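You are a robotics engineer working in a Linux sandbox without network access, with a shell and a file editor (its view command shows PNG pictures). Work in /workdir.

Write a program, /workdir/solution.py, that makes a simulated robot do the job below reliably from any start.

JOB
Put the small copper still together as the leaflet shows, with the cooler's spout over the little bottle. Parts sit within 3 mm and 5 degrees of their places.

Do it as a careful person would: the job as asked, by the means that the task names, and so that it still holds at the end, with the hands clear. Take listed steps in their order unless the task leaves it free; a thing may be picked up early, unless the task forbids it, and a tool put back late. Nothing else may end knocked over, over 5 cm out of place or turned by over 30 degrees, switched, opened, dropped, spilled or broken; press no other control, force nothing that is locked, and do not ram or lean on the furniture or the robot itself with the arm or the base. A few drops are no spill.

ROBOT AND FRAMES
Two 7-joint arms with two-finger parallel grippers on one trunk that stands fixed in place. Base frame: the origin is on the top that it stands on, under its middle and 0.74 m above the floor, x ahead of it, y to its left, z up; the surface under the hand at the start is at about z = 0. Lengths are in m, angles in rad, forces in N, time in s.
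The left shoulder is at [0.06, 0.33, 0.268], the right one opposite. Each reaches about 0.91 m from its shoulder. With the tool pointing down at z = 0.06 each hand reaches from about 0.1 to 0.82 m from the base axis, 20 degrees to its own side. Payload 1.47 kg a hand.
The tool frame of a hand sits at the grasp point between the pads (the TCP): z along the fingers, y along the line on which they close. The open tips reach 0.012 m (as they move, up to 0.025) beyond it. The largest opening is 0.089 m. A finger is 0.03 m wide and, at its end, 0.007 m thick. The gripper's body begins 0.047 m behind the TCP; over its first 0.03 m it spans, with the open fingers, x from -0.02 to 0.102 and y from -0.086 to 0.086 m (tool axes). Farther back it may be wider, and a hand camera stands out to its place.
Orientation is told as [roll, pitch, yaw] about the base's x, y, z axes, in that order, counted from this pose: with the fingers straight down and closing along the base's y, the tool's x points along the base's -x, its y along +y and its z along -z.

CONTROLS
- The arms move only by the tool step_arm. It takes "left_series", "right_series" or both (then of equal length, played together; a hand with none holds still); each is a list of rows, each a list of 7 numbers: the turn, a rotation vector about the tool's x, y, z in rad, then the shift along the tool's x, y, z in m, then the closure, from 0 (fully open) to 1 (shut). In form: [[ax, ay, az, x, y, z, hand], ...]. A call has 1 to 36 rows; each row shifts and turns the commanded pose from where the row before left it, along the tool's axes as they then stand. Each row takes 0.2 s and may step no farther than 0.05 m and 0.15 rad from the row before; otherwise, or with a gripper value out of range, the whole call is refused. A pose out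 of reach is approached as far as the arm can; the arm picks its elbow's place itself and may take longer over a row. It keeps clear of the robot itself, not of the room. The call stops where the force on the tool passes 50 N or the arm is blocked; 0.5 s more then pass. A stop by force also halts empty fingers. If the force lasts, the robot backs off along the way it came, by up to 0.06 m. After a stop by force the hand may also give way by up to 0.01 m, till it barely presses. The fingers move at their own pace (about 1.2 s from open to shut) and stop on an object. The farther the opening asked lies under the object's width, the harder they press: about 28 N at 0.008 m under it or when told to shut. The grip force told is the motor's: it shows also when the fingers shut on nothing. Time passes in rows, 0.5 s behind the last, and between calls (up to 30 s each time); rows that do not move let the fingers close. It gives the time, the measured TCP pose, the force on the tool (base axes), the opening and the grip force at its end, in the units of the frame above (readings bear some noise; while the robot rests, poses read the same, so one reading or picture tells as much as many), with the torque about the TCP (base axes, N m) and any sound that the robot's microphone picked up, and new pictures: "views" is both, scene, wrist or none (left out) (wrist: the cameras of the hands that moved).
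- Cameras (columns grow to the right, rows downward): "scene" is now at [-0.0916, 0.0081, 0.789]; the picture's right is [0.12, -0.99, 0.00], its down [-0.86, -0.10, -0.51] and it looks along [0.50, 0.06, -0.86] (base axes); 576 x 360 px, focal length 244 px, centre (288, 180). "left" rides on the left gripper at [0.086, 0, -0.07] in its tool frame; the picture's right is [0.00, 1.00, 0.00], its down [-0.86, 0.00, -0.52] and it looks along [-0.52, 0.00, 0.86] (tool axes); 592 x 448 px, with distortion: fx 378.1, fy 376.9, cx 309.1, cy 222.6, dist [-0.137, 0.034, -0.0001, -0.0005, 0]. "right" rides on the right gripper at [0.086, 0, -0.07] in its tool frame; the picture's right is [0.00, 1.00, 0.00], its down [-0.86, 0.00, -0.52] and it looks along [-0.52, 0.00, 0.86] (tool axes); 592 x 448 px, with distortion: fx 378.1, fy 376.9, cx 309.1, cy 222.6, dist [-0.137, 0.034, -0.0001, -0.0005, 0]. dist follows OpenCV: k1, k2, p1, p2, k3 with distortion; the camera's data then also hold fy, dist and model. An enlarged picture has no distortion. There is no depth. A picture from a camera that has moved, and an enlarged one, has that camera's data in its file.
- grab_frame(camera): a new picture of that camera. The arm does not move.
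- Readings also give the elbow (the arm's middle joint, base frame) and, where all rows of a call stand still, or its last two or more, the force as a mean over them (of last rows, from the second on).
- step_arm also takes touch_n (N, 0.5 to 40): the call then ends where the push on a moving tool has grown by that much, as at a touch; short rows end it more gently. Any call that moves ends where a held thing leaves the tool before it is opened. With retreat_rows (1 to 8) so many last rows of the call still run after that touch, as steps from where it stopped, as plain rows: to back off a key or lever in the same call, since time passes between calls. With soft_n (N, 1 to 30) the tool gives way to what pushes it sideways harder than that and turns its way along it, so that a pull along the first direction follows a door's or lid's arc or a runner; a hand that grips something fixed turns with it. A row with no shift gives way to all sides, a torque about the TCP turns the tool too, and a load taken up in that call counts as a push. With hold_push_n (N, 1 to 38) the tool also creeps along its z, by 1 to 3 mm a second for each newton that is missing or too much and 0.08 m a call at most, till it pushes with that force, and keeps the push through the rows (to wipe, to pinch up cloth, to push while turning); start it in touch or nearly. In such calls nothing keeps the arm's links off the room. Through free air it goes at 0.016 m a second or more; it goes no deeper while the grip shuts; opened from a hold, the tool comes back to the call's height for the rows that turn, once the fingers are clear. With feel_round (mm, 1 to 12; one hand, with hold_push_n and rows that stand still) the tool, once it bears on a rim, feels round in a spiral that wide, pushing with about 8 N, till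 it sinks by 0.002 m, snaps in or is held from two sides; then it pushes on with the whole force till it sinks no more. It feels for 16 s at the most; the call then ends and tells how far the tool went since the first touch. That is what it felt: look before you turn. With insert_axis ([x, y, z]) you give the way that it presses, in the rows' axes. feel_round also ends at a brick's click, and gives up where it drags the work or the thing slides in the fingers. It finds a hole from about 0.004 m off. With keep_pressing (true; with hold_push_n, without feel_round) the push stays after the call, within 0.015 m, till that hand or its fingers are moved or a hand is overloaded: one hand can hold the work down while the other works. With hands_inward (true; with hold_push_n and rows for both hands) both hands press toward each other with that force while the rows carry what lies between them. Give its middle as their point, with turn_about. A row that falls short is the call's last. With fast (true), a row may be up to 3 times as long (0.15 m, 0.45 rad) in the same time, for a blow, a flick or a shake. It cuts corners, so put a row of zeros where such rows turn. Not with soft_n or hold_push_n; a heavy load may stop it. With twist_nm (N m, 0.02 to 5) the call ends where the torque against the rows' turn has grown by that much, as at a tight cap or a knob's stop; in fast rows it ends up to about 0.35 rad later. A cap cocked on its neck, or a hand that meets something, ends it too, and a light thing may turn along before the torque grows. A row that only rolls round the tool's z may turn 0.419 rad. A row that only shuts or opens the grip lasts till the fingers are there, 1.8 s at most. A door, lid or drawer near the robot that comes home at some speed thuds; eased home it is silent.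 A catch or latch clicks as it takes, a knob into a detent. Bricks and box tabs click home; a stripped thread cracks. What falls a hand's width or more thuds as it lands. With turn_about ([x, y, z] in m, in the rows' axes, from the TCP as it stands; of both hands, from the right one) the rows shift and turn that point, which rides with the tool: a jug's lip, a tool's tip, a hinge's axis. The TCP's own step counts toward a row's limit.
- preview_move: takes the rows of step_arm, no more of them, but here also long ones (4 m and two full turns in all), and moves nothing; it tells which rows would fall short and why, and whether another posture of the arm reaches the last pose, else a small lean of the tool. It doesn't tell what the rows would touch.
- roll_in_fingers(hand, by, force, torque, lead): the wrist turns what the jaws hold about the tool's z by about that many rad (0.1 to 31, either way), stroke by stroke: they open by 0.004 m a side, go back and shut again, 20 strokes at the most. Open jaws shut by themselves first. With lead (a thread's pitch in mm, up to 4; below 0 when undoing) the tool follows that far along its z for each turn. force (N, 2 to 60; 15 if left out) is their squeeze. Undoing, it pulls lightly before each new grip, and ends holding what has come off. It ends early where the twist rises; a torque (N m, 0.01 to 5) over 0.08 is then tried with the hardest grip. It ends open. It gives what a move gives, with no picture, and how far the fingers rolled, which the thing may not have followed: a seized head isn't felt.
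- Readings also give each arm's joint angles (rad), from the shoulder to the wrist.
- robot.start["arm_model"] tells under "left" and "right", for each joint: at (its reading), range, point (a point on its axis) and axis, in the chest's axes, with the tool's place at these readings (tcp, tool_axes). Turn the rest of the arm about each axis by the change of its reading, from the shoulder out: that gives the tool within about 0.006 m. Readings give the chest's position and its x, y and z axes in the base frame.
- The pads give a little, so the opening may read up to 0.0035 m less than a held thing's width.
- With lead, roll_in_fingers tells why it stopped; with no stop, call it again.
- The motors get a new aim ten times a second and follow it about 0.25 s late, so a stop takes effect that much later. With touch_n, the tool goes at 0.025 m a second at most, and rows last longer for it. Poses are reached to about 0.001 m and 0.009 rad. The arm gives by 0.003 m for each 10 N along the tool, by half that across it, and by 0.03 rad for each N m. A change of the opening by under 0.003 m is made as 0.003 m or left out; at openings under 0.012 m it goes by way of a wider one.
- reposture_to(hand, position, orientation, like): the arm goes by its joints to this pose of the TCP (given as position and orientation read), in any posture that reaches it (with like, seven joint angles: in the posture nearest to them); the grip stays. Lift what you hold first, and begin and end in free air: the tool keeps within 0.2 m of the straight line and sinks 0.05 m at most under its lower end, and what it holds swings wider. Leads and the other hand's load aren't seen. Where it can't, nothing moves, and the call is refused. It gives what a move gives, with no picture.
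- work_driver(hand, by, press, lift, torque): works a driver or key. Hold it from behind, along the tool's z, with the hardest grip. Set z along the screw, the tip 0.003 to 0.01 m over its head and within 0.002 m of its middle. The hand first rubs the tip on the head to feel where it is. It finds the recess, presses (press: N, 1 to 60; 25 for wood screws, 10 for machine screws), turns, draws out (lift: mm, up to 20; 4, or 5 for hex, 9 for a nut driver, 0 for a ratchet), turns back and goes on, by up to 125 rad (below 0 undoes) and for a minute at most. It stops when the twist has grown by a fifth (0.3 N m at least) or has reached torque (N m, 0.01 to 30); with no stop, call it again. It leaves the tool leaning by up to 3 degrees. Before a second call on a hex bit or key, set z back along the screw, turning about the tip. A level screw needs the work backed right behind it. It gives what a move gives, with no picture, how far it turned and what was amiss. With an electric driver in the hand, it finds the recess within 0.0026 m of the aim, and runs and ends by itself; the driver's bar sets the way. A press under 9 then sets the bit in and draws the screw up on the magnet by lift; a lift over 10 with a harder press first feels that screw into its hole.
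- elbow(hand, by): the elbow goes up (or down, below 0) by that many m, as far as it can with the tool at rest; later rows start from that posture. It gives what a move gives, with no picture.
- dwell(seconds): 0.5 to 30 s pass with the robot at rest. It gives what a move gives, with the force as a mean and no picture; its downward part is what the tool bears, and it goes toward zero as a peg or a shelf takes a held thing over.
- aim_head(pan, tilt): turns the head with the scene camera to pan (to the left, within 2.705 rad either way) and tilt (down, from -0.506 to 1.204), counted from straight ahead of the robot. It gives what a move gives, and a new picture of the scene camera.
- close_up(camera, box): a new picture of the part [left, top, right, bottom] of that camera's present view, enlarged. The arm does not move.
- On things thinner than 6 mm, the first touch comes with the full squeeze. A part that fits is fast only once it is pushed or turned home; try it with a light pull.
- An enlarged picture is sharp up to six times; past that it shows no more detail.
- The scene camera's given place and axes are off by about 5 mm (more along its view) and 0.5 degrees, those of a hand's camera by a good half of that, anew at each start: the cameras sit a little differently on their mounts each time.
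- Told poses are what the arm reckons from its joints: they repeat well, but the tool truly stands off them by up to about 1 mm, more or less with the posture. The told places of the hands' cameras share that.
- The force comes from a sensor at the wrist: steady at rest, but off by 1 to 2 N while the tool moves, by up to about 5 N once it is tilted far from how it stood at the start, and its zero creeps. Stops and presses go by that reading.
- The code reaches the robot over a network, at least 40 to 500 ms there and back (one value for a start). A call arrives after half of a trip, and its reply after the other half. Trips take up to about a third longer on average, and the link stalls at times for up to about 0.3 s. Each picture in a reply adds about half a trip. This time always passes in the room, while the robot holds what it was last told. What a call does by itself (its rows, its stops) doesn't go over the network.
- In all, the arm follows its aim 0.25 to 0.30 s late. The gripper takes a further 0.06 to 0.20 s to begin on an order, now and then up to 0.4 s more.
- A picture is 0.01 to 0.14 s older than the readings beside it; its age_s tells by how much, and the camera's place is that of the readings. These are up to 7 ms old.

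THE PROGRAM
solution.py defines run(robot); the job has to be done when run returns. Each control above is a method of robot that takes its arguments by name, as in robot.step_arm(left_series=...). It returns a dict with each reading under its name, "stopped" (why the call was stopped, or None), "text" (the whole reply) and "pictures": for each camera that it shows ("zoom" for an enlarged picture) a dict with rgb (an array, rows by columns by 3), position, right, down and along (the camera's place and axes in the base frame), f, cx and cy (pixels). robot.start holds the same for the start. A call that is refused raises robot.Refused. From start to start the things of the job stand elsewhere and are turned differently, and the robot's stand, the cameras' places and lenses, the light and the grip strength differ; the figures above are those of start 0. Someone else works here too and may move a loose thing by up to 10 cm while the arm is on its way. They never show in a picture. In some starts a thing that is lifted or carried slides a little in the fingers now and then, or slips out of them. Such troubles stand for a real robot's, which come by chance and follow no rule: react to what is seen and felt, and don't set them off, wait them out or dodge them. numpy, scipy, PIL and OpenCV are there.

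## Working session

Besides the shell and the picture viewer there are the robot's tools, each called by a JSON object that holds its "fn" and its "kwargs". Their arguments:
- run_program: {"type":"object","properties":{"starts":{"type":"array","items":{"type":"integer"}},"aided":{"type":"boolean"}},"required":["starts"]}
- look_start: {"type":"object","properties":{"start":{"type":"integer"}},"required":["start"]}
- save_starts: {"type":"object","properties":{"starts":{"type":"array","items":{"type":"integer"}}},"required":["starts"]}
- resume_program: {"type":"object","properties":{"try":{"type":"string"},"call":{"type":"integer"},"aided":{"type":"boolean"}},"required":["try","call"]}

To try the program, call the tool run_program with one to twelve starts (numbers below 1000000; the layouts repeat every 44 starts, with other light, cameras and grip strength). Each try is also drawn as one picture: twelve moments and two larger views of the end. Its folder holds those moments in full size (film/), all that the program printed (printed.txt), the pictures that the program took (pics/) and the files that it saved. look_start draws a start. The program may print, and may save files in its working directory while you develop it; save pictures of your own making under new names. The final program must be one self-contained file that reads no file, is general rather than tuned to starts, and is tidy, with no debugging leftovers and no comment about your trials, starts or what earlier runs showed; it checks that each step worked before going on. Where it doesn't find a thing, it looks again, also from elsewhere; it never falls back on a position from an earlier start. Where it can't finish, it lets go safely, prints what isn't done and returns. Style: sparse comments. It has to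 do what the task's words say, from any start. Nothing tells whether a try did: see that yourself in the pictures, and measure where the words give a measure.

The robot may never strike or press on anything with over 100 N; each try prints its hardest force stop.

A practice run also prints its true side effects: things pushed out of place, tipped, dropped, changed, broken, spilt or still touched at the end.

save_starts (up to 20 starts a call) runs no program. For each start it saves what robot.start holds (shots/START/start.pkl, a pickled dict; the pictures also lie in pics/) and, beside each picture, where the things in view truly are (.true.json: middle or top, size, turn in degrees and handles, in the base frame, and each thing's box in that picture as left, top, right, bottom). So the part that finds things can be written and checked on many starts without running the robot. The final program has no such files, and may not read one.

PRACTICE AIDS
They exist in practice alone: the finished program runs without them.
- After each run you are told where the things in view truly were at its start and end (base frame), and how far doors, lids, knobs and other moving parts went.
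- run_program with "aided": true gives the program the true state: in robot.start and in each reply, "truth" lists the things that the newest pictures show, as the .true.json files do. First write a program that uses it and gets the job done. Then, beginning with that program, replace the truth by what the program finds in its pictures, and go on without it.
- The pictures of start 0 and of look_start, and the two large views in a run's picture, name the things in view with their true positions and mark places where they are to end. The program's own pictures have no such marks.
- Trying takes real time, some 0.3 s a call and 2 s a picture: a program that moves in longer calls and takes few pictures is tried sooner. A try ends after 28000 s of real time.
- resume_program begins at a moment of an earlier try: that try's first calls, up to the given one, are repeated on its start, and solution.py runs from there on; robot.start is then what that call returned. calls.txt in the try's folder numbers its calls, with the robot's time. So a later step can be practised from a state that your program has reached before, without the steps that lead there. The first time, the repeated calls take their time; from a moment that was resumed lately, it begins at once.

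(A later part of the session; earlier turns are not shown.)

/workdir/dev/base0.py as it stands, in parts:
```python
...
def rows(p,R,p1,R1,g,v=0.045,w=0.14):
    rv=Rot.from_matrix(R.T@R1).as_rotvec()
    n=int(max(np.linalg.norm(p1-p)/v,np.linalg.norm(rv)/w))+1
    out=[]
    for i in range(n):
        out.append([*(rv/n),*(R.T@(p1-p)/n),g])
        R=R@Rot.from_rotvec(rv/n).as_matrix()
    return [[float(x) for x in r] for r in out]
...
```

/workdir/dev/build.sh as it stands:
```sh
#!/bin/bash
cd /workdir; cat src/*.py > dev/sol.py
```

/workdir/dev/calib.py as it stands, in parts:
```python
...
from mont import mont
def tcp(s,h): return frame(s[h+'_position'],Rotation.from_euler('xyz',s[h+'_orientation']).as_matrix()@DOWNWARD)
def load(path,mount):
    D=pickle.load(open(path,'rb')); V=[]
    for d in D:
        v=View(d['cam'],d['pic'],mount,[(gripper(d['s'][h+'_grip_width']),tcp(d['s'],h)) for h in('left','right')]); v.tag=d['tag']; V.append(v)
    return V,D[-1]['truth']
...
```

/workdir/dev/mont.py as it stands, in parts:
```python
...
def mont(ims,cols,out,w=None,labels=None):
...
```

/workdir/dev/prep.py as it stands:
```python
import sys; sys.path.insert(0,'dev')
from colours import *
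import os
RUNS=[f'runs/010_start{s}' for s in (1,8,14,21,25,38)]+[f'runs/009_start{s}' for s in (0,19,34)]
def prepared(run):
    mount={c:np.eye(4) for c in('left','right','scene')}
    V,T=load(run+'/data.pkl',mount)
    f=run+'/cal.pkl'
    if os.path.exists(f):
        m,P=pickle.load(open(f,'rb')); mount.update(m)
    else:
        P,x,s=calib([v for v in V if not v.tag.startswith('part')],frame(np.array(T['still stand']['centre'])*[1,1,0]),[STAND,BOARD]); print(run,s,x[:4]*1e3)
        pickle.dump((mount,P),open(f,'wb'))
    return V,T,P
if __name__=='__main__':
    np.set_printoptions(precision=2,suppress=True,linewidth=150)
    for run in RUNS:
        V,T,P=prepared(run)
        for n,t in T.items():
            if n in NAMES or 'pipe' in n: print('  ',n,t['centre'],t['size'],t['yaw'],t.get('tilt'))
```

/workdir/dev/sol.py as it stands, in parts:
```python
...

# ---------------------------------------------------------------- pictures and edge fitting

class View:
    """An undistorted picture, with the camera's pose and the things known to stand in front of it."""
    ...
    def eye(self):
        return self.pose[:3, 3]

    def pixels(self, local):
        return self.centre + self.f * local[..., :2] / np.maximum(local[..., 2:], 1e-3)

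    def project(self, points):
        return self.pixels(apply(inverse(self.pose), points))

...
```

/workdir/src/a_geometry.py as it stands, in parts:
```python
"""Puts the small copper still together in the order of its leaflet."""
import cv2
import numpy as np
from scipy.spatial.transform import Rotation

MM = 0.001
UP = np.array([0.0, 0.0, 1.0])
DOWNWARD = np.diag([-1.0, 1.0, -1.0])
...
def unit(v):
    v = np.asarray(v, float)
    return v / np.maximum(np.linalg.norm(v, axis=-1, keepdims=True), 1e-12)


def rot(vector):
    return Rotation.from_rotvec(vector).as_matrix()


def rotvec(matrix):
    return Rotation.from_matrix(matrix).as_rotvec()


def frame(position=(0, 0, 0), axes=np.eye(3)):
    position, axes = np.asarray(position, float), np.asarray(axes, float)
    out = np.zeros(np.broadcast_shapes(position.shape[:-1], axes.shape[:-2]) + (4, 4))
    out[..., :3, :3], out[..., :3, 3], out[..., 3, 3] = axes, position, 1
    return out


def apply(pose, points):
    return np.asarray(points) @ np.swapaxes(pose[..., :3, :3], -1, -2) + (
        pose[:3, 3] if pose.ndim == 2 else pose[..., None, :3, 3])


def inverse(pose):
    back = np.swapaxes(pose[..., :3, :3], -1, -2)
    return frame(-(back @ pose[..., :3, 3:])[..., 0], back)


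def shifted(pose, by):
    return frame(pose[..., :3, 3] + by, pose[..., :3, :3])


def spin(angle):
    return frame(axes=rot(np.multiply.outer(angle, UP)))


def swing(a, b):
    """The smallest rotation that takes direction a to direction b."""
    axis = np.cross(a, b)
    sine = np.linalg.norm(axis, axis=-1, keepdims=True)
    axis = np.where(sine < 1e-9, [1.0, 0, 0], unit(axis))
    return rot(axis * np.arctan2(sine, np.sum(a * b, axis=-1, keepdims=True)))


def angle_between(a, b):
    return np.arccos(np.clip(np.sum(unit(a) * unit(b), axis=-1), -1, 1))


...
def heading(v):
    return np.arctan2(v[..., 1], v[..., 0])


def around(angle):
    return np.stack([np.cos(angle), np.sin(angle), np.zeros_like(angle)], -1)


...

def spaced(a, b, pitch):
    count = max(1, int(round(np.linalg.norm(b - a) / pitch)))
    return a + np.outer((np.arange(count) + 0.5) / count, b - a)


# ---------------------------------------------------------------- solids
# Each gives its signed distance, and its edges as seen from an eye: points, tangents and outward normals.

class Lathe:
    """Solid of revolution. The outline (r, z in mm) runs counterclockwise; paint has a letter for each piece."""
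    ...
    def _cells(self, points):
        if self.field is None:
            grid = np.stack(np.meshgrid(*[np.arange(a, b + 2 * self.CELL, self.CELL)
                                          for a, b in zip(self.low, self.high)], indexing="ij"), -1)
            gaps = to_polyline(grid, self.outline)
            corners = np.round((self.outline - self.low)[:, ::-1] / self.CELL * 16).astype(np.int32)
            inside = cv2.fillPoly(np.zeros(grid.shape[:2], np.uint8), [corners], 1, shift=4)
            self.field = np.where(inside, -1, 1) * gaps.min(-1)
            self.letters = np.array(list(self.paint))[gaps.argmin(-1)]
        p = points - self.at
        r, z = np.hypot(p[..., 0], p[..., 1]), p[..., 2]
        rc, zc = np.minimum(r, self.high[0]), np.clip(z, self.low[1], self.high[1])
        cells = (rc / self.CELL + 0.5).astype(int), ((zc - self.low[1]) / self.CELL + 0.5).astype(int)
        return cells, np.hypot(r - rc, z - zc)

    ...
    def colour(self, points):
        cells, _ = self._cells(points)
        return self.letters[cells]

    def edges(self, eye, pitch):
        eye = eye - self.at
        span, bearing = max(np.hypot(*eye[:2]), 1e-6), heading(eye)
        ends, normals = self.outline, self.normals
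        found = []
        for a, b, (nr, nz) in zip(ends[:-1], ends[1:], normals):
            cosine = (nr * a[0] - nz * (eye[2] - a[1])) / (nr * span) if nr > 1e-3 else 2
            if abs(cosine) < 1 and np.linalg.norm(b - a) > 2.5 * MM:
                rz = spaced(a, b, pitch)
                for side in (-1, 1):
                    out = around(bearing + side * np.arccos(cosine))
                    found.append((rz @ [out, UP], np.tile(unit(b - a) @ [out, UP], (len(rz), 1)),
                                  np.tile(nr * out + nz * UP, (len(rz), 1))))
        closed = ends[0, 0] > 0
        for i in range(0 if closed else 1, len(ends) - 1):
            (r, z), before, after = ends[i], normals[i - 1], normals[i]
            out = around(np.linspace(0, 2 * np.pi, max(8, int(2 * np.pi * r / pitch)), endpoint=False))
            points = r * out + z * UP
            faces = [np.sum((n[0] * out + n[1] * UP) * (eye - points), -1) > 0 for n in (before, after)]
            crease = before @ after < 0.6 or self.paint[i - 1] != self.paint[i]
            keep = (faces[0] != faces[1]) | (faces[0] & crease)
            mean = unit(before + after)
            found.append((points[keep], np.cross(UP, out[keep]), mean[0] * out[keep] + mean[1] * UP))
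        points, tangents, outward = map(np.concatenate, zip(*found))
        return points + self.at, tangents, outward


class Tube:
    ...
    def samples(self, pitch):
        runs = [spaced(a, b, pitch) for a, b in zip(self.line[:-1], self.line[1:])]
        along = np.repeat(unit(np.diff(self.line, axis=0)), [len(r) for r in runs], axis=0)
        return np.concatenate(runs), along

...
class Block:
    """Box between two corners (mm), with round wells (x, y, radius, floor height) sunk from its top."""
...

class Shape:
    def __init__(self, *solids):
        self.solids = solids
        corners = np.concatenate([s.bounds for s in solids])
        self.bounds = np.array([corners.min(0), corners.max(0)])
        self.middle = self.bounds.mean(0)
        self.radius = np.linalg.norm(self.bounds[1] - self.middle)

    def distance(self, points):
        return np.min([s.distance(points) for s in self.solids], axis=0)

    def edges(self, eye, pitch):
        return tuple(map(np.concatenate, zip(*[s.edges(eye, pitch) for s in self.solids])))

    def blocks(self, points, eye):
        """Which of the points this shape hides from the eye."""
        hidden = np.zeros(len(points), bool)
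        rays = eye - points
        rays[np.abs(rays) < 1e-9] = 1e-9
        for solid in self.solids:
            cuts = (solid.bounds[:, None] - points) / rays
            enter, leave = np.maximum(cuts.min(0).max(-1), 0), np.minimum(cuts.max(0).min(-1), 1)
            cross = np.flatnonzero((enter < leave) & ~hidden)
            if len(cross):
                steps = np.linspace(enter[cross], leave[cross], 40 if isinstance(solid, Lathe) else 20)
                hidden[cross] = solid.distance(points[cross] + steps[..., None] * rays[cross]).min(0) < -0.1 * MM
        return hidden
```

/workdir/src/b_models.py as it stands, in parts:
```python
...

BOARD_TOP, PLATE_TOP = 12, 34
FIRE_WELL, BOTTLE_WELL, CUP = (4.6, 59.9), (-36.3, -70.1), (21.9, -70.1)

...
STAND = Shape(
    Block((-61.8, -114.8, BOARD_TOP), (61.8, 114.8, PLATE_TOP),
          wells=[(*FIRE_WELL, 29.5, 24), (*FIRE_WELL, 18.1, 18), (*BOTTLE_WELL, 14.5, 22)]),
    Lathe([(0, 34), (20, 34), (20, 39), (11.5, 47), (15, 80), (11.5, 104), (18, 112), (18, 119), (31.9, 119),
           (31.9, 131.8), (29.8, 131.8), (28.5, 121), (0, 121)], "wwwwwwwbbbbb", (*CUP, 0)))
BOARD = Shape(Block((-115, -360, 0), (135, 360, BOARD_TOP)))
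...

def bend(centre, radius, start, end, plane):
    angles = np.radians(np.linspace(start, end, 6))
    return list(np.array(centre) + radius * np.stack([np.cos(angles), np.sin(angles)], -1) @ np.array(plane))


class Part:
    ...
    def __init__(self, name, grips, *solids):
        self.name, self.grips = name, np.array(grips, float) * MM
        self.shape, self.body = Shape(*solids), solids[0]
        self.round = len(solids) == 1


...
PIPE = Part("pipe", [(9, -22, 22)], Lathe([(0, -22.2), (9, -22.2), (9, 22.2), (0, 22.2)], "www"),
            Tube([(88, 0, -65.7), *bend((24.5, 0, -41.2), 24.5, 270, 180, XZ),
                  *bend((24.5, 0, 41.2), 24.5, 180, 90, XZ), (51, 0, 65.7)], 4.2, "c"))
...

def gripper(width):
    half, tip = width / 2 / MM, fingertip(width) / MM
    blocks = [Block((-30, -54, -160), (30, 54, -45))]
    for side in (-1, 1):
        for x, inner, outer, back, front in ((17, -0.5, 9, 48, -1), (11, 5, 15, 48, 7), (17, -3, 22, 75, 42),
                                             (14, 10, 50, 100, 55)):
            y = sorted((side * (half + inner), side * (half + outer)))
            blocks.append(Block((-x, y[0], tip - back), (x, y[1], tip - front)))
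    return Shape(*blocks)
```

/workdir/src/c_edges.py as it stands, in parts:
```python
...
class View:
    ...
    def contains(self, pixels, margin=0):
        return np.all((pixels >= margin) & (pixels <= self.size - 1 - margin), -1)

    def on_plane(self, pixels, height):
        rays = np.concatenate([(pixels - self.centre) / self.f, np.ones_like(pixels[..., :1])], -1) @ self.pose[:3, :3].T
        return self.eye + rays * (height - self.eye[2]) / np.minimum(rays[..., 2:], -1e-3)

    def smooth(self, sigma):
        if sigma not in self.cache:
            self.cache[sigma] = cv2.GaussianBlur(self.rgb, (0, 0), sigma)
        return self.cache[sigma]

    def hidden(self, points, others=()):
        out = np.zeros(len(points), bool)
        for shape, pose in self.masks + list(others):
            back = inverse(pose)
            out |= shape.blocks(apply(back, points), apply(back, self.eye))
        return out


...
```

View /tmp/a.png

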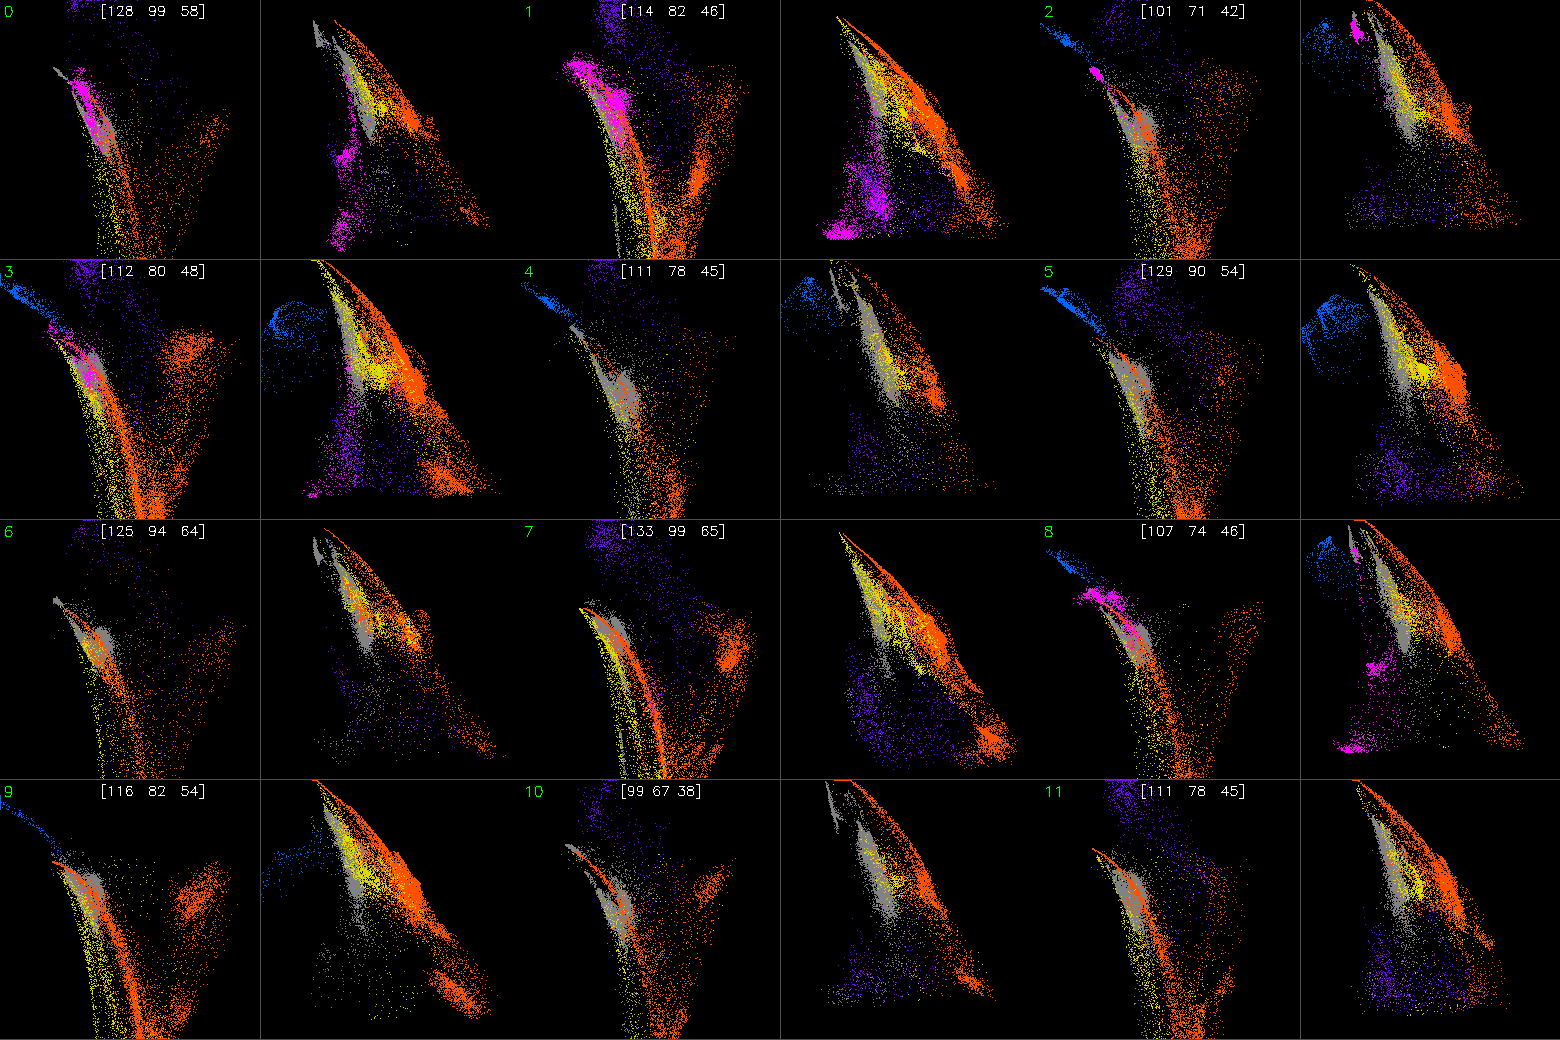

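```bash
cd /workdir && python3 - <<'E'
s=open('src/a_geometry.py').read()
s=s.replace('''def spaced(a, b, pitch):''','''def lattice(*axes):
    return np.stack(np.meshgrid(*axes, indexing="ij"), -1)


def ramp(x, low, high):
    return np.clip((x - low) / (high - low), 0, 1)


def spaced(a, b, pitch):''')
s=s.replace('''            grid = np.stack(np.meshgrid(*[np.arange(a, b + 2 * self.CELL, self.CELL)
                                          for a, b in zip(self.low, self.high)], indexing="ij"), -1)
''','''            grid = lattice(*[np.arange(a, b + 2 * self.CELL, self.CELL) for a, b in zip(self.low, self.high)])
''')
s=s.replace('''# Each gives its signed distance, and its edges as seen from an eye: points, tangents and outward normals.''',
'''# Each gives its signed distance, balls (x, y, z, radius) that stand for it in collision checks, and its edges as
# seen from an eye: points, tangents and outward normals.''')
s=s.replace('''        return self.letters[cells]
''','''        return self.letters[cells]

    def balls(self):
        rings = np.concatenate([self.outline] + [spaced(a, b, 12 * MM) for a, b in zip(self.outline, self.outline[1:])
                                                 if np.linalg.norm(b - a) > 14 * MM])
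        points = [r * around(np.linspace(0, 2 * np.pi, int(r * 600) + 1, endpoint=False)) + z * UP for r, z in rings]
        return np.pad(np.concatenate(points) + self.at, ((0, 0), (0, 1)))
''')
s=s.replace('''    def edges(self, eye, pitch):
        centres, along = self.samples(pitch)''','''    def balls(self):
        return np.pad(self.samples(self.radius)[0], ((0, 0), (0, 1)), constant_values=self.radius)

    def edges(self, eye, pitch):
        centres, along = self.samples(pitch)''')
s=s.replace('''    def edges(self, eye, pitch):
        (x0, y0, _)''','''    def balls(self):
        radius = min(np.ptp(self.bounds, axis=0).min() / 2, 12 * MM)
        pitch = max(1.5 * radius, 8 * MM)
        grid = lattice(*[np.linspace(a, b, int(np.ceil((b - a - 1e-6) / pitch)) + 1)
                         for a, b in zip(self.bounds[0] + radius, self.bounds[1] - radius)])
        return np.pad(grid.reshape(-1, 3), ((0, 0), (0, 1)), constant_values=radius)

    def edges(self, eye, pitch):
        (x0, y0, _)''')
s=s.replace('''        return np.min([s.distance(points) for s in self.solids], axis=0)
''','''        return np.min([s.distance(points) for s in self.solids], axis=0)

    def colour(self, points):
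        nearest = np.argmin([s.distance(points) for s in self.solids], axis=0)
        return np.choose(nearest, [s.colour(points) for s in self.solids])

    @cached_property
    def balls(self):
        return np.concatenate([s.balls() for s in self.solids])
''')
s=s.replace('import cv2\n','from functools import cached_property, lru_cache\n\nimport cv2\n')
s=s.replace('''class Shape:''','''class Balls:
    def __init__(self, balls):
        self.centres, self.radii = balls[:, :3], balls[:, 3]
        self.bounds = np.array([(self.centres - balls[:, 3:]).min(0), (self.centres + balls[:, 3:]).max(0)])

    def distance(self, points):
        gaps = cdist(points.reshape(-1, 3), self.centres) - self.radii
        return gaps.min(-1).reshape(points.shape[:-1])

    def balls(self):
        return np.column_stack([self.centres, self.radii])


class Shape:''')
s=s.replace('from scipy.spatial.transform','from scipy.spatial.distance import cdist\nfrom scipy.spatial.transform')
open('src/a_geometry.py','w').write(s)
E
cat > src/e_arm.py <<'E'


# ---------------------------------------------------------------- kinematics

class Arm:
    def __init__(self, start, hand):
        model = start["arm_model"][hand]
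        chest = frame(start["chest position"], np.array(start["chest axes"]).T)
        self.rest, self.limits = np.array(model["at"]), np.array(model["range"]).T
        self.points, self.axes = apply(chest, model["point"]), unit(model["axis"] @ chest[:3, :3].T)
        self.tool = tool_pose(start, hand)
        self.twists = np.zeros((7, 4, 4))
        self.twists[:, :3, :3] = np.cross(np.eye(3), self.axes[:, None])
        self.twists[:, :3, 3] = np.cross(self.points, self.axes)
        self.shoulder, _, _, elbow, wrist, _, flange = self.points
        knee = wrist + 0.18 * self.axes[4] * np.sign(self.axes[4] @ (elbow - wrist))
        runs = [(0, self.shoulder - 0.06 * self.axes[1], self.shoulder + 0.06 * self.axes[1], 0.056),
                (2, self.shoulder, elbow, 0.064), (3, elbow, knee, 0.062), (3, knee, wrist, 0.05),
                (4, wrist - 0.06 * self.axes[5], wrist + 0.06 * self.axes[5], 0.045),
                (5, flange - 0.13 * self.tool[:3, 2], flange, 0.045)]
        table = np.array([[link, *centre, radius] for link, a, b, radius in runs for centre in spaced(a, b, 0.045)])
        self.link, self.centres, self.radii = table[:, 0].astype(int), table[:, 1:4], table[:, 4]

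    def links(self, joints):
        turn = (joints - self.rest)[..., None, None]
        moves = np.eye(4) + np.sin(turn) * self.twists + (1 - np.cos(turn)) * (self.twists @ self.twists)
        for i in range(1, 7):
            moves[..., i, :, :] = moves[..., i - 1, :, :] @ moves[..., i, :, :]
        return moves

    def balls(self, joints):
        moves = self.links(joints)[..., self.link, :3, :]
        centres = (moves[..., :3] @ self.centres[..., None])[..., 0] + moves[..., 3]
        return np.concatenate([centres, np.broadcast_to(self.radii[:, None], centres.shape[:-1] + (1,))], -1)

    def solve(self, poses, joints, rounds):
        """Joint angles for a list of tool poses, from a guess, and whether they reach. The last joint isn't limited."""
        joints = np.array(np.broadcast_to(joints, (len(poses), 7)))
        for i in range(rounds + 1):
            moves = self.links(joints)
            tool = moves[:, 6] @ self.tool
            error = np.concatenate([poses[:, :3, 3] - tool[:, :3, 3],
                                    0.3 * rotvec(poses[:, :3, :3] @ np.swapaxes(tool[:, :3, :3], 1, 2))], -1)
            if i == rounds:
                return joints, np.linalg.norm(error, axis=-1) < 3 * MM
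            axes = (moves[..., :3, :3] @ self.axes[..., None])[..., 0]
            points = (moves[..., :3, :3] @ self.points[..., None])[..., 0] + moves[..., :3, 3]
            transposed = np.concatenate([np.cross(axes, tool[:, None, :3, 3] - points), 0.3 * axes], -1)
            jacobian = np.swapaxes(transposed, 1, 2)
            ease = 0.15 * (self.rest - joints)[..., None] * np.array([[0.2], [1], [0.6], [0], [0.3], [0], [0]])
            ease *= i < rounds - 3
            step = ease + transposed @ np.linalg.solve(jacobian @ transposed + 2e-4 * np.eye(6),
                                                       error[..., None] - jacobian @ ease)
            joints += step[..., 0] / np.maximum(np.abs(step).max(1) / 0.35, 1)
            joints[:, :6] = np.clip(joints[:, :6], *self.limits[:, :6])

    def slack(self, joints):
        return np.minimum(joints - self.limits[0], self.limits[1] - joints).min(-1)


def tool_pose(reading, hand):
    return frame(reading[hand + "_position"],
                 Rotation.from_euler("xyz", reading[hand + "_orientation"]).as_matrix() @ DOWNWARD)
E
bash dev/build.sh
cat > /tmp/arm.py <<'E'
import sys; sys.path.insert(0,'dev')
from prep import *
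np.set_printoptions(precision=2,suppress=True,linewidth=150)
S=pickle.load(open('shots/1/start.pkl','rb')); arms={h:Arm(S,h) for h in('left','right')}
D=pickle.load(open('runs/010_start1/data.pkl','rb')); V,T,P=prepared(RUNS[0])
for d in D[2::2]:
    h=d['cam']; a=arms[h]; q=np.array(d['s'][h+'_joint angles']); X=tool_pose(d['s'],h)
    t=time.time(); q2,ok=a.solve(X[None],a.rest,30)
    print(h,((a.links(q)[6]@a.tool)[:3,3]-X[:3,3])*1e3,q,q2[0],ok)
t=time.time(); a.solve(np.repeat(X[None],1000,0),a.rest,30); print(time.time()-t)
ims=[]
def balls(v,B,im):
    for b in B:
        l=apply(inverse(v.pose),b[:3])
        if l[2]>b[3]*1.3: cv2.circle(im,tuple(int(x) for x in v.pixels(l)),int(b[3]*v.f/l[2]),(0,0,255),1)
def box(v,lo,hi,im):
    c=lattice(*np.array([lo,hi]).T).reshape(-1,3)
    for i in range(8):
        for k in (1,2,4):
            if not i&k:
                p=spaced(c[i],c[i+k],.004); p=p[apply(inverse(v.pose),p)[:,2]>.05]
                for u in v.project(p): cv2.circle(im,tuple(int(x) for x in u),0,(0,255,0),-1)
v0=View('scene',S['pictures']['scene'],V[0].mount)
for v,s in [(v0,S)]+[(V[i],D[i]['s']) for i in (0,2,5,17,20)]:
    im=v.rgb[:,:,::-1].astype(np.uint8).copy()
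    for h in arms: balls(v,arms[h].balls(np.array(s[h+'_joint angles'])),im)
    box(v,(-.05,-.05,0),(.05,.05,.03),im); box(v,(-.1,-.6,0),(.63,.62,0),im); box(v,(.62,0,0),(1,.55,.17),im)
    ims.append(im)
mont(ims,3,'/tmp/a.png',592)
E
python3 /tmp/arm.py
```

```text
left [-0.26 -0.65 -0.65] [-0.09 -0.75  0.05  2.16  0.29  1.74 -1.59] [ 0.13 -0.76 -0.07  2.17  0.2   1.7  -1.47] [ True]
left [-0.06 -0.08 -0.12] [-0.82 -0.6   1.31  1.74  0.5   1.34  0.31] [ 0.62 -0.05  0.26  1.76 -0.16  1.24  0.78] [ True]
left [-0.44 -0.42  0.17] [-0.47 -0.17  1.25  1.76  0.35  1.26 -0.85] [ 0.7  -0.05  0.19  1.77  0.17  1.23 -0.73] [ True]
left [-0.24  0.33 -0.43] [-0.24 -0.01  1.11  1.65  0.2   1.66 -2.27] [ 0.71 -0.    0.17  1.64  0.19  1.66 -2.26] [ True]
left [-0.63  0.18 -0.32] [-0.46 -1.17  0.9   2.64  0.9   1.48 -1.28] [ 0.57 -0.67  0.12  2.72  0.15  1.01 -0.61] [ True]
left [-0.19 -0.14  0.17] [-0.64 -1.23  0.73  2.75  0.77  1.5  -1.22] [ 0.29 -0.88  0.04  2.81  0.09  1.13 -0.56] [ True]
left [-0.69 -0.65 -0.46] [-1.32 -0.72  1.58  1.9   0.83  1.28 -1.08] [ 0.5   0.11  0.07  1.95  0.05  0.99 -0.55] [ True]
left [-0.28 -0.67 -0.51] [-1.41 -0.68  1.37  2.16  0.8   1.2  -1.1 ] [ 0.22 -0.07 -0.03  2.21  0.06  0.92 -0.56] [ True]
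right [-0.65 -0.13  0.24] [ 0.3  -0.24  0.42  1.95 -0.04  1.2   0.59] [ 1.38 -0.25 -0.52  1.94 -0.3   1.25  0.8 ] [ True]
right [ 0.33 -0.74 -0.3 ] [ 0.55 -0.23  0.21  1.95  0.24  1.25 -0.87] [ 1.61 -0.3  -0.7   1.95 -0.05  1.22 -0.64] [ True]
right [-0.06  0.11  0.03] [ 0.68 -0.18  0.08  1.83  0.19  1.67 -2.38] [ 1.74 -0.29 -0.81  1.84 -0.    1.65 -2.19] [ True]
right [-0.22 -0.27  0.14] [ 0.24 -0.72 -0.05  2.67 -0.04  1.19 -1.72] [ 0.92 -0.88 -0.6   2.64 -0.47  1.31 -1.3 ] [ True]
right [ 0.12  0.57 -0.07] [ 0.26 -0.34 -0.01  2.4  -0.    1.08 -1.81] [ 1.22 -0.53 -0.85  2.38 -0.42  1.17 -1.45] [ True]
0.1675572395324707
```

View /tmp/a.png

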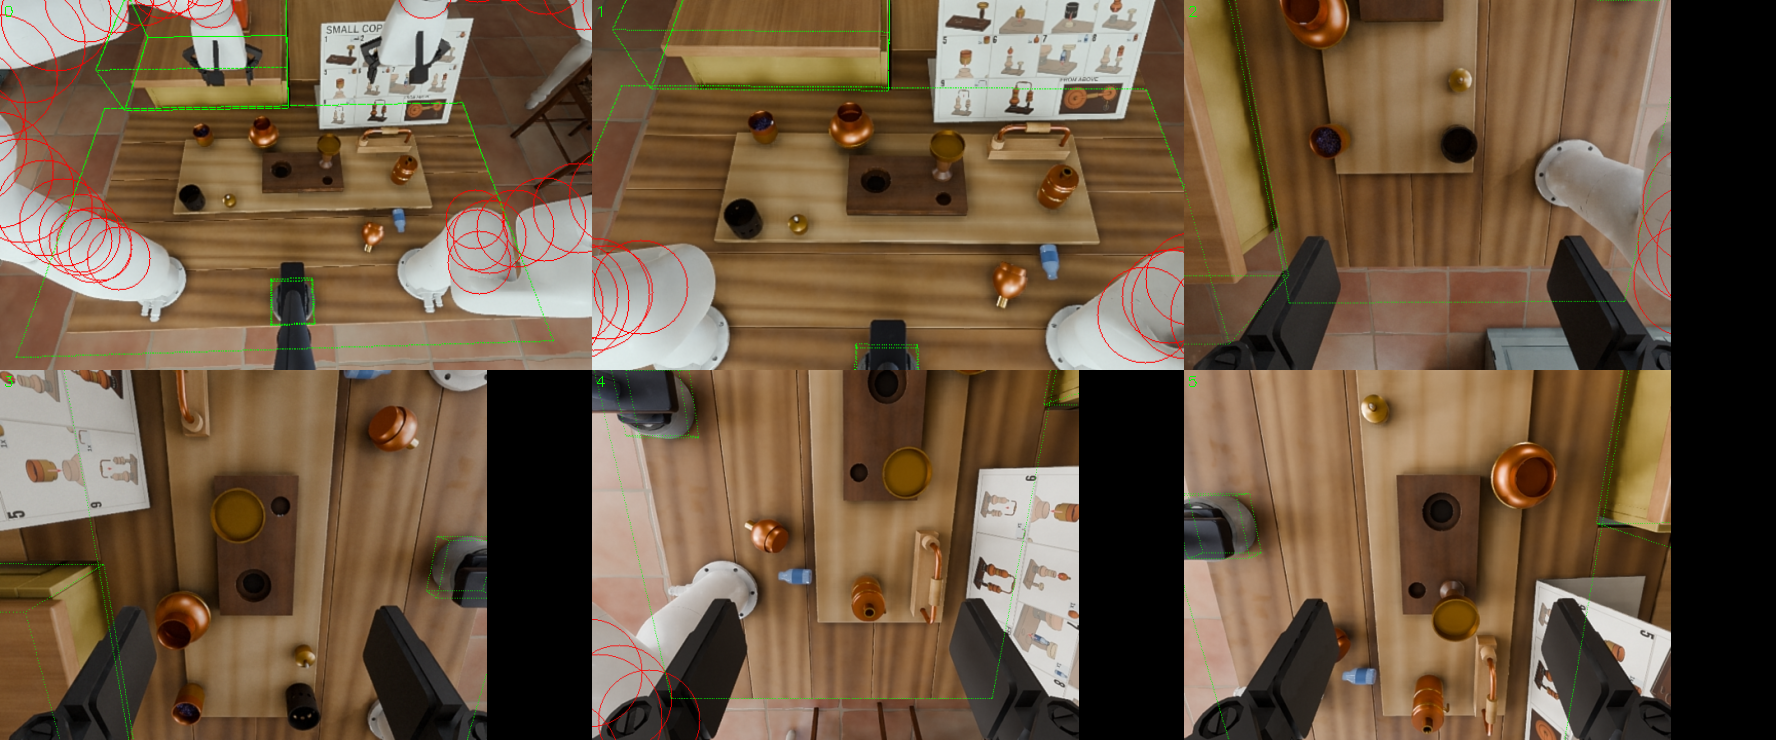

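```bash
cd /workdir && cat > /tmp/tri.py <<'E'
import sys; sys.path.insert(0,'dev')
from prep import *
def box(v,lo,hi,im,col=(0,255,0)):
    c=lattice(*np.array([lo,hi]).T).reshape(-1,3)
    for i in range(8):
        for k in (1,2,4):
            if not i&k:
                p=spaced(c[i],c[i+k],.004); p=p[apply(inverse(v.pose),p)[:,2]>.05]
                for u in v.project(p): cv2.circle(im,tuple(int(x) for x in u),0,col,-1)
ims=[]
for r,idx in ((2,(0,3,5,17,18,20)),(4,(0,2,5,7,20,22))):
  V,T,P=prepared(RUNS[r]); W=[v for v in V if v.tag in('tile','survey','cal')]
  for v in [W[i] for i in ((0,3,4,6,7,8) if r==2 else (0,2,4,5,8,9))]:
    im=v.rgb[:,:,::-1].astype(np.uint8).copy()
    box(v,(-.035,-.025,.1),(.06,.025,.13),im); box(v,(.62,0,.15),(1,.55,.18),im,(255,0,0))
    ims.append(im)
mont(ims,4,'/tmp/a.png',480)
E
python3 /tmp/tri.py
```

```text
(no output)
```

View /tmp/a.png

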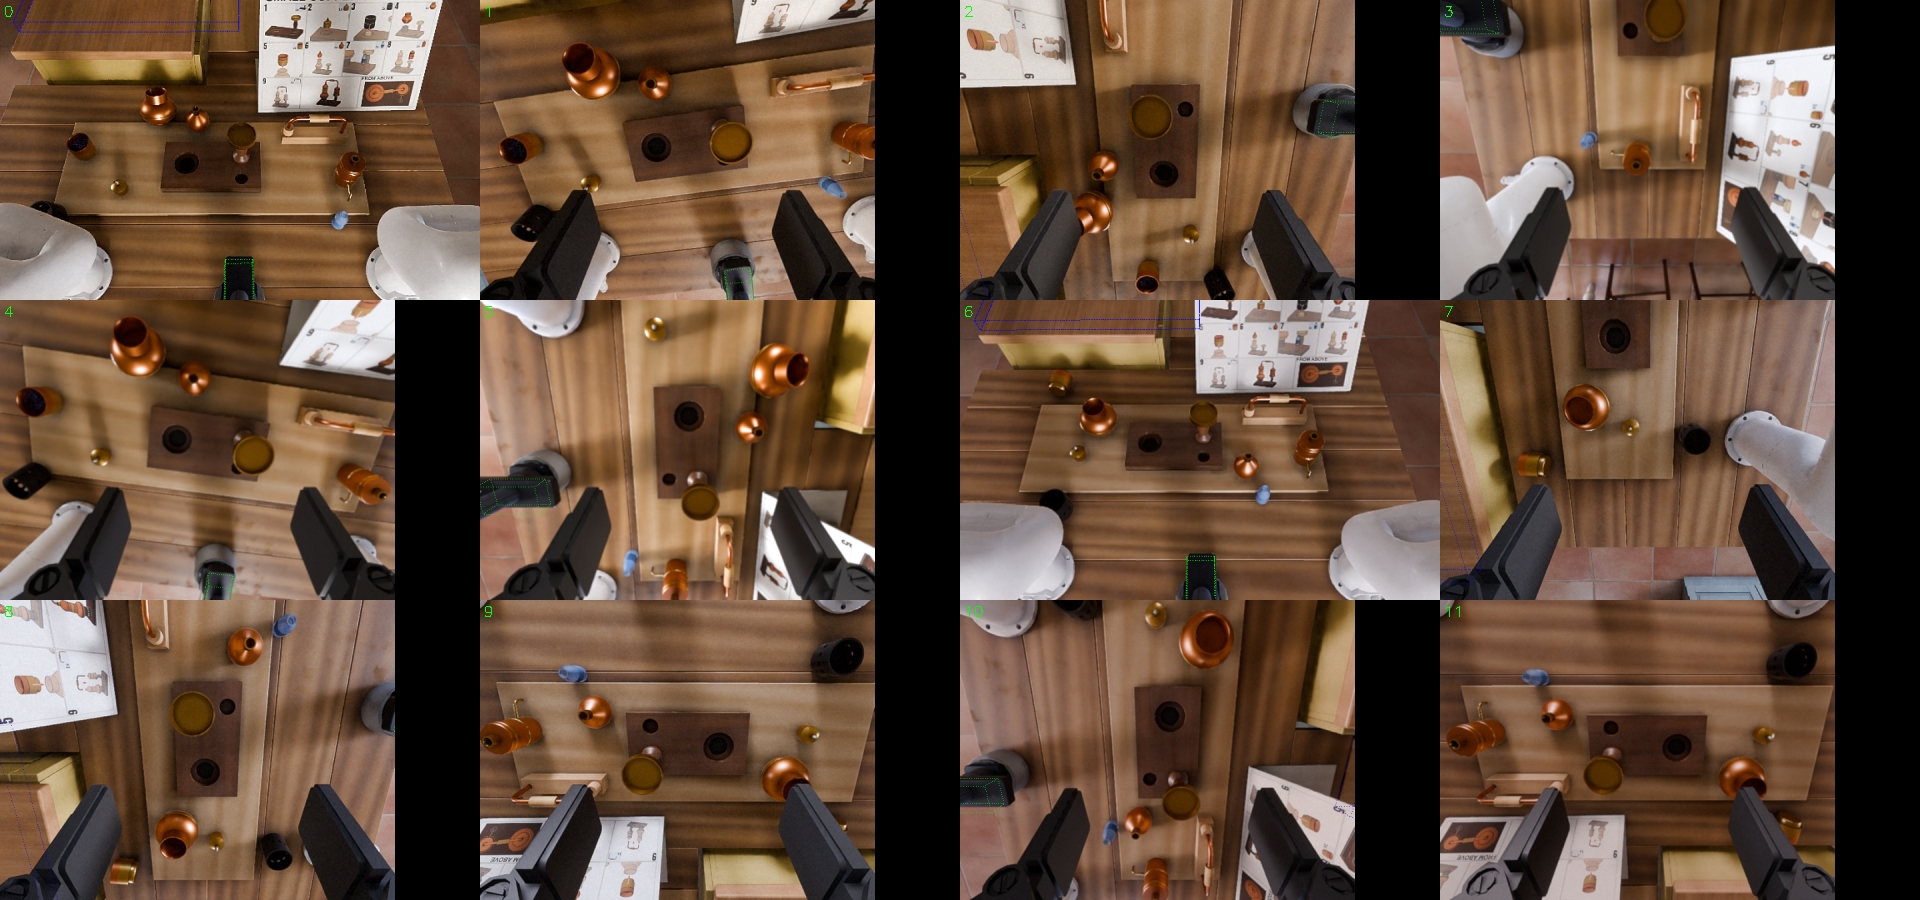

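```bash
cd /workdir && python3 - <<'E'
s=open('src/b_models.py').read()
s=s.replace('''

def bend(''','''
LEAFLET = Shape(Block((0, -212, 0), (10, 212, 282)))
LEAFLET_LEAN = 0.35

# The robot's own fixed parts, and the furniture behind the table.
TRUNK = Shape(Lathe([(0, 0), (52, 0), (52, 100), (0, 100)], "www"), Block((-40, -30, 60), (62, 30, 140)),
              Block((-130, -35, 100), (15, 35, 850)),
              *[Lathe([(0, 0), (65, 0), (65, 12), (50, 20), (52, 150), (66, 200), (66, 300), (0, 320)], "w" * 7,
                      (60, y, 0)) for y in (-330, 330)])
CABINET = Shape(Block((635, -100, -100), (1200, 700, 185)))


def bend(''')
s=s.replace('''        self.shape, self.body = Shape(*solids), solids[0]
        self.round = len(solids) == 1''','''        self.shape, self.body = Shape(*solids), Shape(solids[0])
        self.round = len(solids) == 1
        self.paints = sorted(set("".join(s.paint for s in solids)) - {"w"})''')
s=s.replace('def gripper(width):','@lru_cache(200)\ndef gripper(width):')
open('src/b_models.py','w').write(s)
s=open('src/c_edges.py').read()
s=s.replace('''    def hidden(self, points, others=()):''','''    @cached_property
    def clear(self):
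        """1 where the picture shows the table or things on it, 0 where a mask covers them."""
        mask = np.ones(self.rgb.shape[:2], np.uint8)
        for shape, pose in self.masks:
            for solid in shape.solids:
                balls = Shape(solid).balls
                local = apply(inverse(self.pose) @ pose, balls[:, :3])
                front = local[:, 2] > balls[:, 3] + 0.01
                pixels, radii = self.pixels(local[front]), 2 + 1.2 * self.f * balls[front, 3] / local[front, 2]
                for pixel, radius in zip(pixels, radii):
                    cv2.circle(mask, pixel.astype(int), int(radius), 0, -1)
                if front.any() and not isinstance(solid, Balls):
                    cv2.fillConvexPoly(mask, cv2.convexHull(pixels.astype(np.int32)), 0)
        return mask

    @cached_property
    def paints(self):
        """How much each pixel looks like each paint, judged against the wood around it."""
        spots = self.on_plane(lattice(np.arange(0, self.size[0], 4), np.arange(0, self.size[1], 4)), 0)
        table = np.all((spots[..., :2] > TABLE[0]) & (spots[..., :2] < TABLE[1]), -1).T & (self.clear[::4, ::4] > 0)
        wood = np.median(self.rgb[::4, ::4][table | (table.mean() < 0.05)], axis=0)
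        red, light, blue = np.moveaxis(np.log((self.smooth(0.7) + 8) / (wood + 8)), -1, 0)
        red, blue = red - light, blue - light
        warm = red + 0.25 * light
        copper = ramp(warm, 0.1, 0.25)
        lavender = ramp(blue, 0.35, 0.65) * ramp(red, -0.3, -0.1) * ramp(-light, 0, 0.5)
        return dict(c=copper, v=lavender, u=ramp(blue - red, 0.95, 1.15),
                    b=ramp(0.3 * np.maximum(light, 0) - blue, 0.15, 0.35) * ramp(-warm, -0.4, -0.25),
                    k=ramp(-light, 0.6, 1.1) * (1 - copper))

    @cached_property
    def slopes(self):
        """Edge strength of each pixel, for edges that run in each of eight directions."""
        image = self.smooth(0.9)
        dx, dy = (cv2.Sobel(image, -1, *order, ksize=1) for order in ((1, 0), (0, 1)))
        across = np.array([np.linalg.norm(dy * np.cos(a) - dx * np.sin(a), axis=-1)
                           for a in np.arange(8, dtype=np.float32) * np.pi / 8])
        strength = np.maximum(across - 1.5 * np.roll(across, 4, 0), 0) / (4 + 0.06 * np.linalg.norm(image, axis=-1))
        return strength ** 2 / (strength ** 2 + 1)

    def hidden(self, points, others=()):''')
open('src/c_edges.py','w').write(s)
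s=open('src/b_models.py').read()
s=s.replace("BOARD_TOP, PLATE_TOP = 12, 34\n","TABLE = np.array([[0.0, -0.52], [0.62, 0.6]])\nBOARD_TOP, PLATE_TOP = 12, 34\n")
open('src/b_models.py','w').write(s)
E
cat > src/d_search.py <<'E'


# ---------------------------------------------------------------- searching for parts

PAINTS = "cbkuvw"
RIM, INSIDE, OUTSIDE = 60, 40, 24
STEP = np.radians(10)


@lru_cache(None)
def template(shape, polar, azimuth):
    """What a shape looks like from one side: edge points with tangents, painted points and points just beside it."""
    toward = np.sin(polar * STEP) * around(azimuth * STEP) + np.cos(polar * STEP) * UP
    eye = shape.middle + 0.4 * toward
    points, tangents, outward = shape.edges(eye, shape.radius / 12)
    keep = ~shape.blocks(points + 0.7 * MM * outward, eye)
    span = np.linspace(-1.2, 1.2, 30) * shape.radius
    rays = unit(shape.middle + lattice(span, span, [0]).reshape(-1, 3) @ swing(UP, toward).T - eye)
    depth, nearest = np.full(len(rays), 0.4 - shape.radius), np.full(len(rays), np.inf)
    passing = np.zeros_like(rays)
    for _ in range(30):
        spots = eye + depth[:, None] * rays
        gap = shape.distance(spots)
        passing[gap < nearest], nearest = spots[gap < nearest], np.minimum(gap, nearest)
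        depth += np.clip(gap, 0, 0.02)
    inside = passing[nearest < 0.5 * MM]
    inside = inside[shape.colour(inside) != "w"]
    outside = passing[(nearest > 2.5 * MM) & (nearest < 8 * MM)]

    def some(rows, count):
        return rows[np.random.default_rng(0).permutation(max(count, len(rows)))[:count] % len(rows)]

    inside = some(inside, INSIDE)
    return (np.concatenate([some(points[keep], RIM), inside, some(outside, OUTSIDE)]).astype(np.float32),
            some(tangents[keep], RIM).astype(np.float32), np.array([PAINTS.index(c) for c in shape.colour(inside)]))


def layers(view, blur):
    """Edge and paint maps of a view in one stack, with edges widened by blur pixels and an empty border."""
    if ("layers", blur) not in view.cache:
        kernel = cv2.getStructuringElement(cv2.MORPH_ELLIPSE, (2 * (blur // 2) + 1,) * 2)
        slopes = [cv2.GaussianBlur(cv2.dilate(slope, kernel), (0, 0), 0.5 * blur) for slope in view.slopes]
        stack = np.array(slopes + [view.paints[c] for c in PAINTS[:-1]] + [np.ones_like(view.clear)]) * view.clear
        view.cache["layers", blur] = np.pad(255 * stack, ((0, 0), (1, 1), (1, 1))).astype(np.uint8)
    return view.cache["layers", blur]


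def likeness(part, shape, poses, views, blur):
    """How well each pose of a shape explains the edges and colours in the views, and how much of it they show."""
    total, shown = np.zeros(len(poses)), np.zeros(len(poses))
    for view in views:
        local = inverse(view.pose) @ poses
        near = np.flatnonzero(view.contains(view.pixels(apply(local, shape.middle[None])[:, 0]), -20))
        if not len(near):
            continue
        local = local[near]
        toward = unit(inverse(local)[:, :3, 3] - shape.middle)
        polar, azimuth = np.rint(angle_between(toward, UP) / STEP), np.rint(heading(toward) / STEP)
        if len(shape.solids) == 1:
            local, azimuth = local @ spin(heading(toward)), 0 * azimuth
        keys, index = np.unique(polar + 1j * azimuth, return_inverse=True)
        points, tangents, paints = (np.array(rows)[index] for rows in
                                    zip(*[template(shape, key.real, key.imag) for key in keys]))
        local = local.astype(np.float32)
        points, tangents = apply(local, points), tangents @ np.swapaxes(local[:, :3, :3], 1, 2)
        flat = points[..., :2] / np.maximum(points[..., 2:], 0.01)
        direction = np.rint(heading(tangents[..., :2] - flat[:, :RIM] * tangents[..., 2:]) * 8 / np.pi).astype(int) % 8
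        column, row = (np.clip(flat[..., i] * view.f + (view.centre[i] + 1.5), 0, view.size[i] + 1).astype(int)
                       for i in (0, 1))
        stack = layers(view, blur).reshape(14, -1)
        cells = row * (view.size[0] + 2) + column
        rim, inside, outside = np.split(cells, [RIM, RIM + INSIDE], axis=1)
        spill = np.max([stack[8 + PAINTS.index(c)][outside] for c in part.paints], axis=0)
        total[near] += (stack[direction, rim].mean(1) + 0.5 * stack[8 + paints, inside].mean(1)
                        - 0.4 * spill.mean(1)) / 255
        shown[near] += stack[-1][cells].mean(1) / 255
    return total / (shown + 0.25), shown


def hints(part, views, count, region=TABLE):
    """Places on the table where the views show a part's colours."""
    spots = lattice(*[np.arange(a, b, 0.005) for a, b in region.T], [0.02, 0.04, 0.06])
    total, shown = np.zeros(spots.shape[:3]), np.zeros(spots.shape[:3])
    for view in views:
        stack = layers(view, 4)
        paint = stack[[8 + PAINTS.index(c) for c in part.paints]].max(0)
        column, row = np.moveaxis(np.clip(view.project(spots) + 1.5, 0, view.size + 1).astype(int), -1, 0)
        total += paint[row, column] / 255
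        shown += stack[-1][row, column] / 255
    size = part.body.radius / 0.005
    share = total / (shown + 0.5)
    heat = (gaussian_filter(share, (0.4 * size,) * 2 + (0,)) - 0.7 * gaussian_filter(share, (size,) * 2 + (0,))).max(-1)
    peaks = np.flatnonzero((heat == maximum_filter(heat, 7)) & (heat > 0.03))
    return spots[:, :, 0].reshape(-1, 3)[peaks[np.argsort(-heat.flat[peaks])[:count]]]


def anneal(rate, poses, shift, turn, settle, random):
    """Climbs from a crowd of poses to the best few that differ. rate(poses, blur) scores them."""
    poses = settle(poses)
    scores, starts = rate(poses, 4), []
    while len(starts) < 4 and scores.max() > -1:
        starts.append(poses[scores.argmax()])
        scores[angle_between(poses[:, :3, 2], starts[-1][:3, 2]) < 0.6] = -1
    best = np.repeat(np.array(starts)[:, None], 4, axis=1)
    for scale, blur in ((1, 4), (0.7, 4), (0.5, 2), (0.35, 2), (0.25, 1), (0.15, 1)):
        crowd = np.tile(best, (1, 20, 1, 1))
        noise = random.normal(size=(2, crowd.size // 16, 3)) * scale * (np.arange(crowd.size // 16) % 80 >= 4)[:, None]
        flat = crowd.reshape(-1, 4, 4)
        flat = settle(frame(flat[:, :3, 3] + noise[0] * shift, rot(noise[1] * turn) @ flat[:, :3, :3]))
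        scores = rate(flat, blur).reshape(len(best), -1)
        order = np.argsort(-scores, axis=1)[:, :4]
        best = np.take_along_axis(flat.reshape(crowd.shape), order[..., None, None], axis=1)
    order = np.argsort(-scores.max(1))
    return best[order, 0], scores.max(1)[order]


def rested(shape, poses, ground):
    """The poses lowered or raised until the shape rests on the ground, a function of position."""
    points = apply(poses, shape.balls[:, :3])
    return shifted(poses, np.outer(np.max(ground(points) - points[..., 2] + shape.balls[:, 3], axis=1), UP))


def search_near(part, spot, views, ground, random):
    """The best poses of a part that rests near a spot, with their scores."""
    shape = part.shape if part is PIPE else part.body
    count = 2400
    if part is PIPE:
        axes = rot(np.outer(random.uniform(0, 7, count), UP)) @ rot([0, np.pi / 2, 0]) @ rot(
            np.outer(random.choice([-1.5, 1.5], count), UP))
    else:
        lean = random.choice([0, 0, 0.4, 0.4, 1.57, 1.57, 1.57, 2, 2, 3], count) + random.normal(0, 0.08, count)
        axes = rot(lean[:, None] * around(random.uniform(0, 7, count)))
    centred = frame(-shape.middle)
    scatter = random.normal(size=(count, 3)) * (0.6 if part is PIPE else 0.17) * shape.radius

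    def rate(poses, blur):
        return likeness(part, shape, poses @ centred, views, blur)[0]

    def settle(poses):
        return rested(shape, poses @ centred, ground) @ inverse(centred)

    poses, scores = anneal(rate, frame(spot + scatter, axes), 3 * MM, 0.15, settle, random)
    return poses @ centred, scores
E
sed -i 's/^from scipy.spatial.distance/from scipy.ndimage import gaussian_filter, maximum_filter\nfrom scipy.spatial.distance/' src/a_geometry.py; bash dev/build.sh
cat > dev/views.py <<'E'
import sys; sys.path.insert(0,'dev')
from prep import *
np.set_printoptions(precision=2,suppress=True,linewidth=150)
def survey(run):
    V,T,P=prepared(run); D=pickle.load(open(run+'/data.pkl','rb'))
    S=pickle.load(open(f"shots/{run.split('start')[1]}/start.pkl",'rb')); arms={h:Arm(S,h) for h in('left','right')}
    W=[]
    for v,d in zip(V,D):
        if v.f<500 and not v.tag.startswith('part'):
            v.masks+=[(Shape(Balls(arms[h].balls(np.array(d['s'][h+'_joint angles'])))),np.eye(4)) for h in arms]+[(TRUNK,np.eye(4))]
            W.append(v)
    return W,T,P
def ground_of(P):
    def ground(p):
        q=apply(inverse(P),p)[...,:2]; out=np.zeros(q.shape[:-1])
        for b in (BOARD.bounds,STAND.solids[0].bounds):
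            out[np.all((q>b[0,:2])&(q<b[1,:2]),-1)]=b[1,2]
        return out
    return ground
if __name__=='__main__':
    ims=[]
    for run in RUNS[:4]:
        W,T,P=survey(run)
        for v in (W[0],W[3],W[6]):
            p=v.paints
            im=p['c'][...,None]*[0,0,255]+p['b'][...,None]*[0,255,0]+p['k'][...,None]*[120,120,120]+p['u'][...,None]*[255,120,0]+p['v'][...,None]*[255,0,120]
            im=np.clip(im,0,255)*v.clear[...,None]+(1-v.clear[...,None])*v.rgb[...,::-1]*.6
            ims.append(im.astype(np.uint8))
    mont(ims,3,'/tmp/a.png',520)
E
python3 dev/views.py
```

```text
(no output)
```

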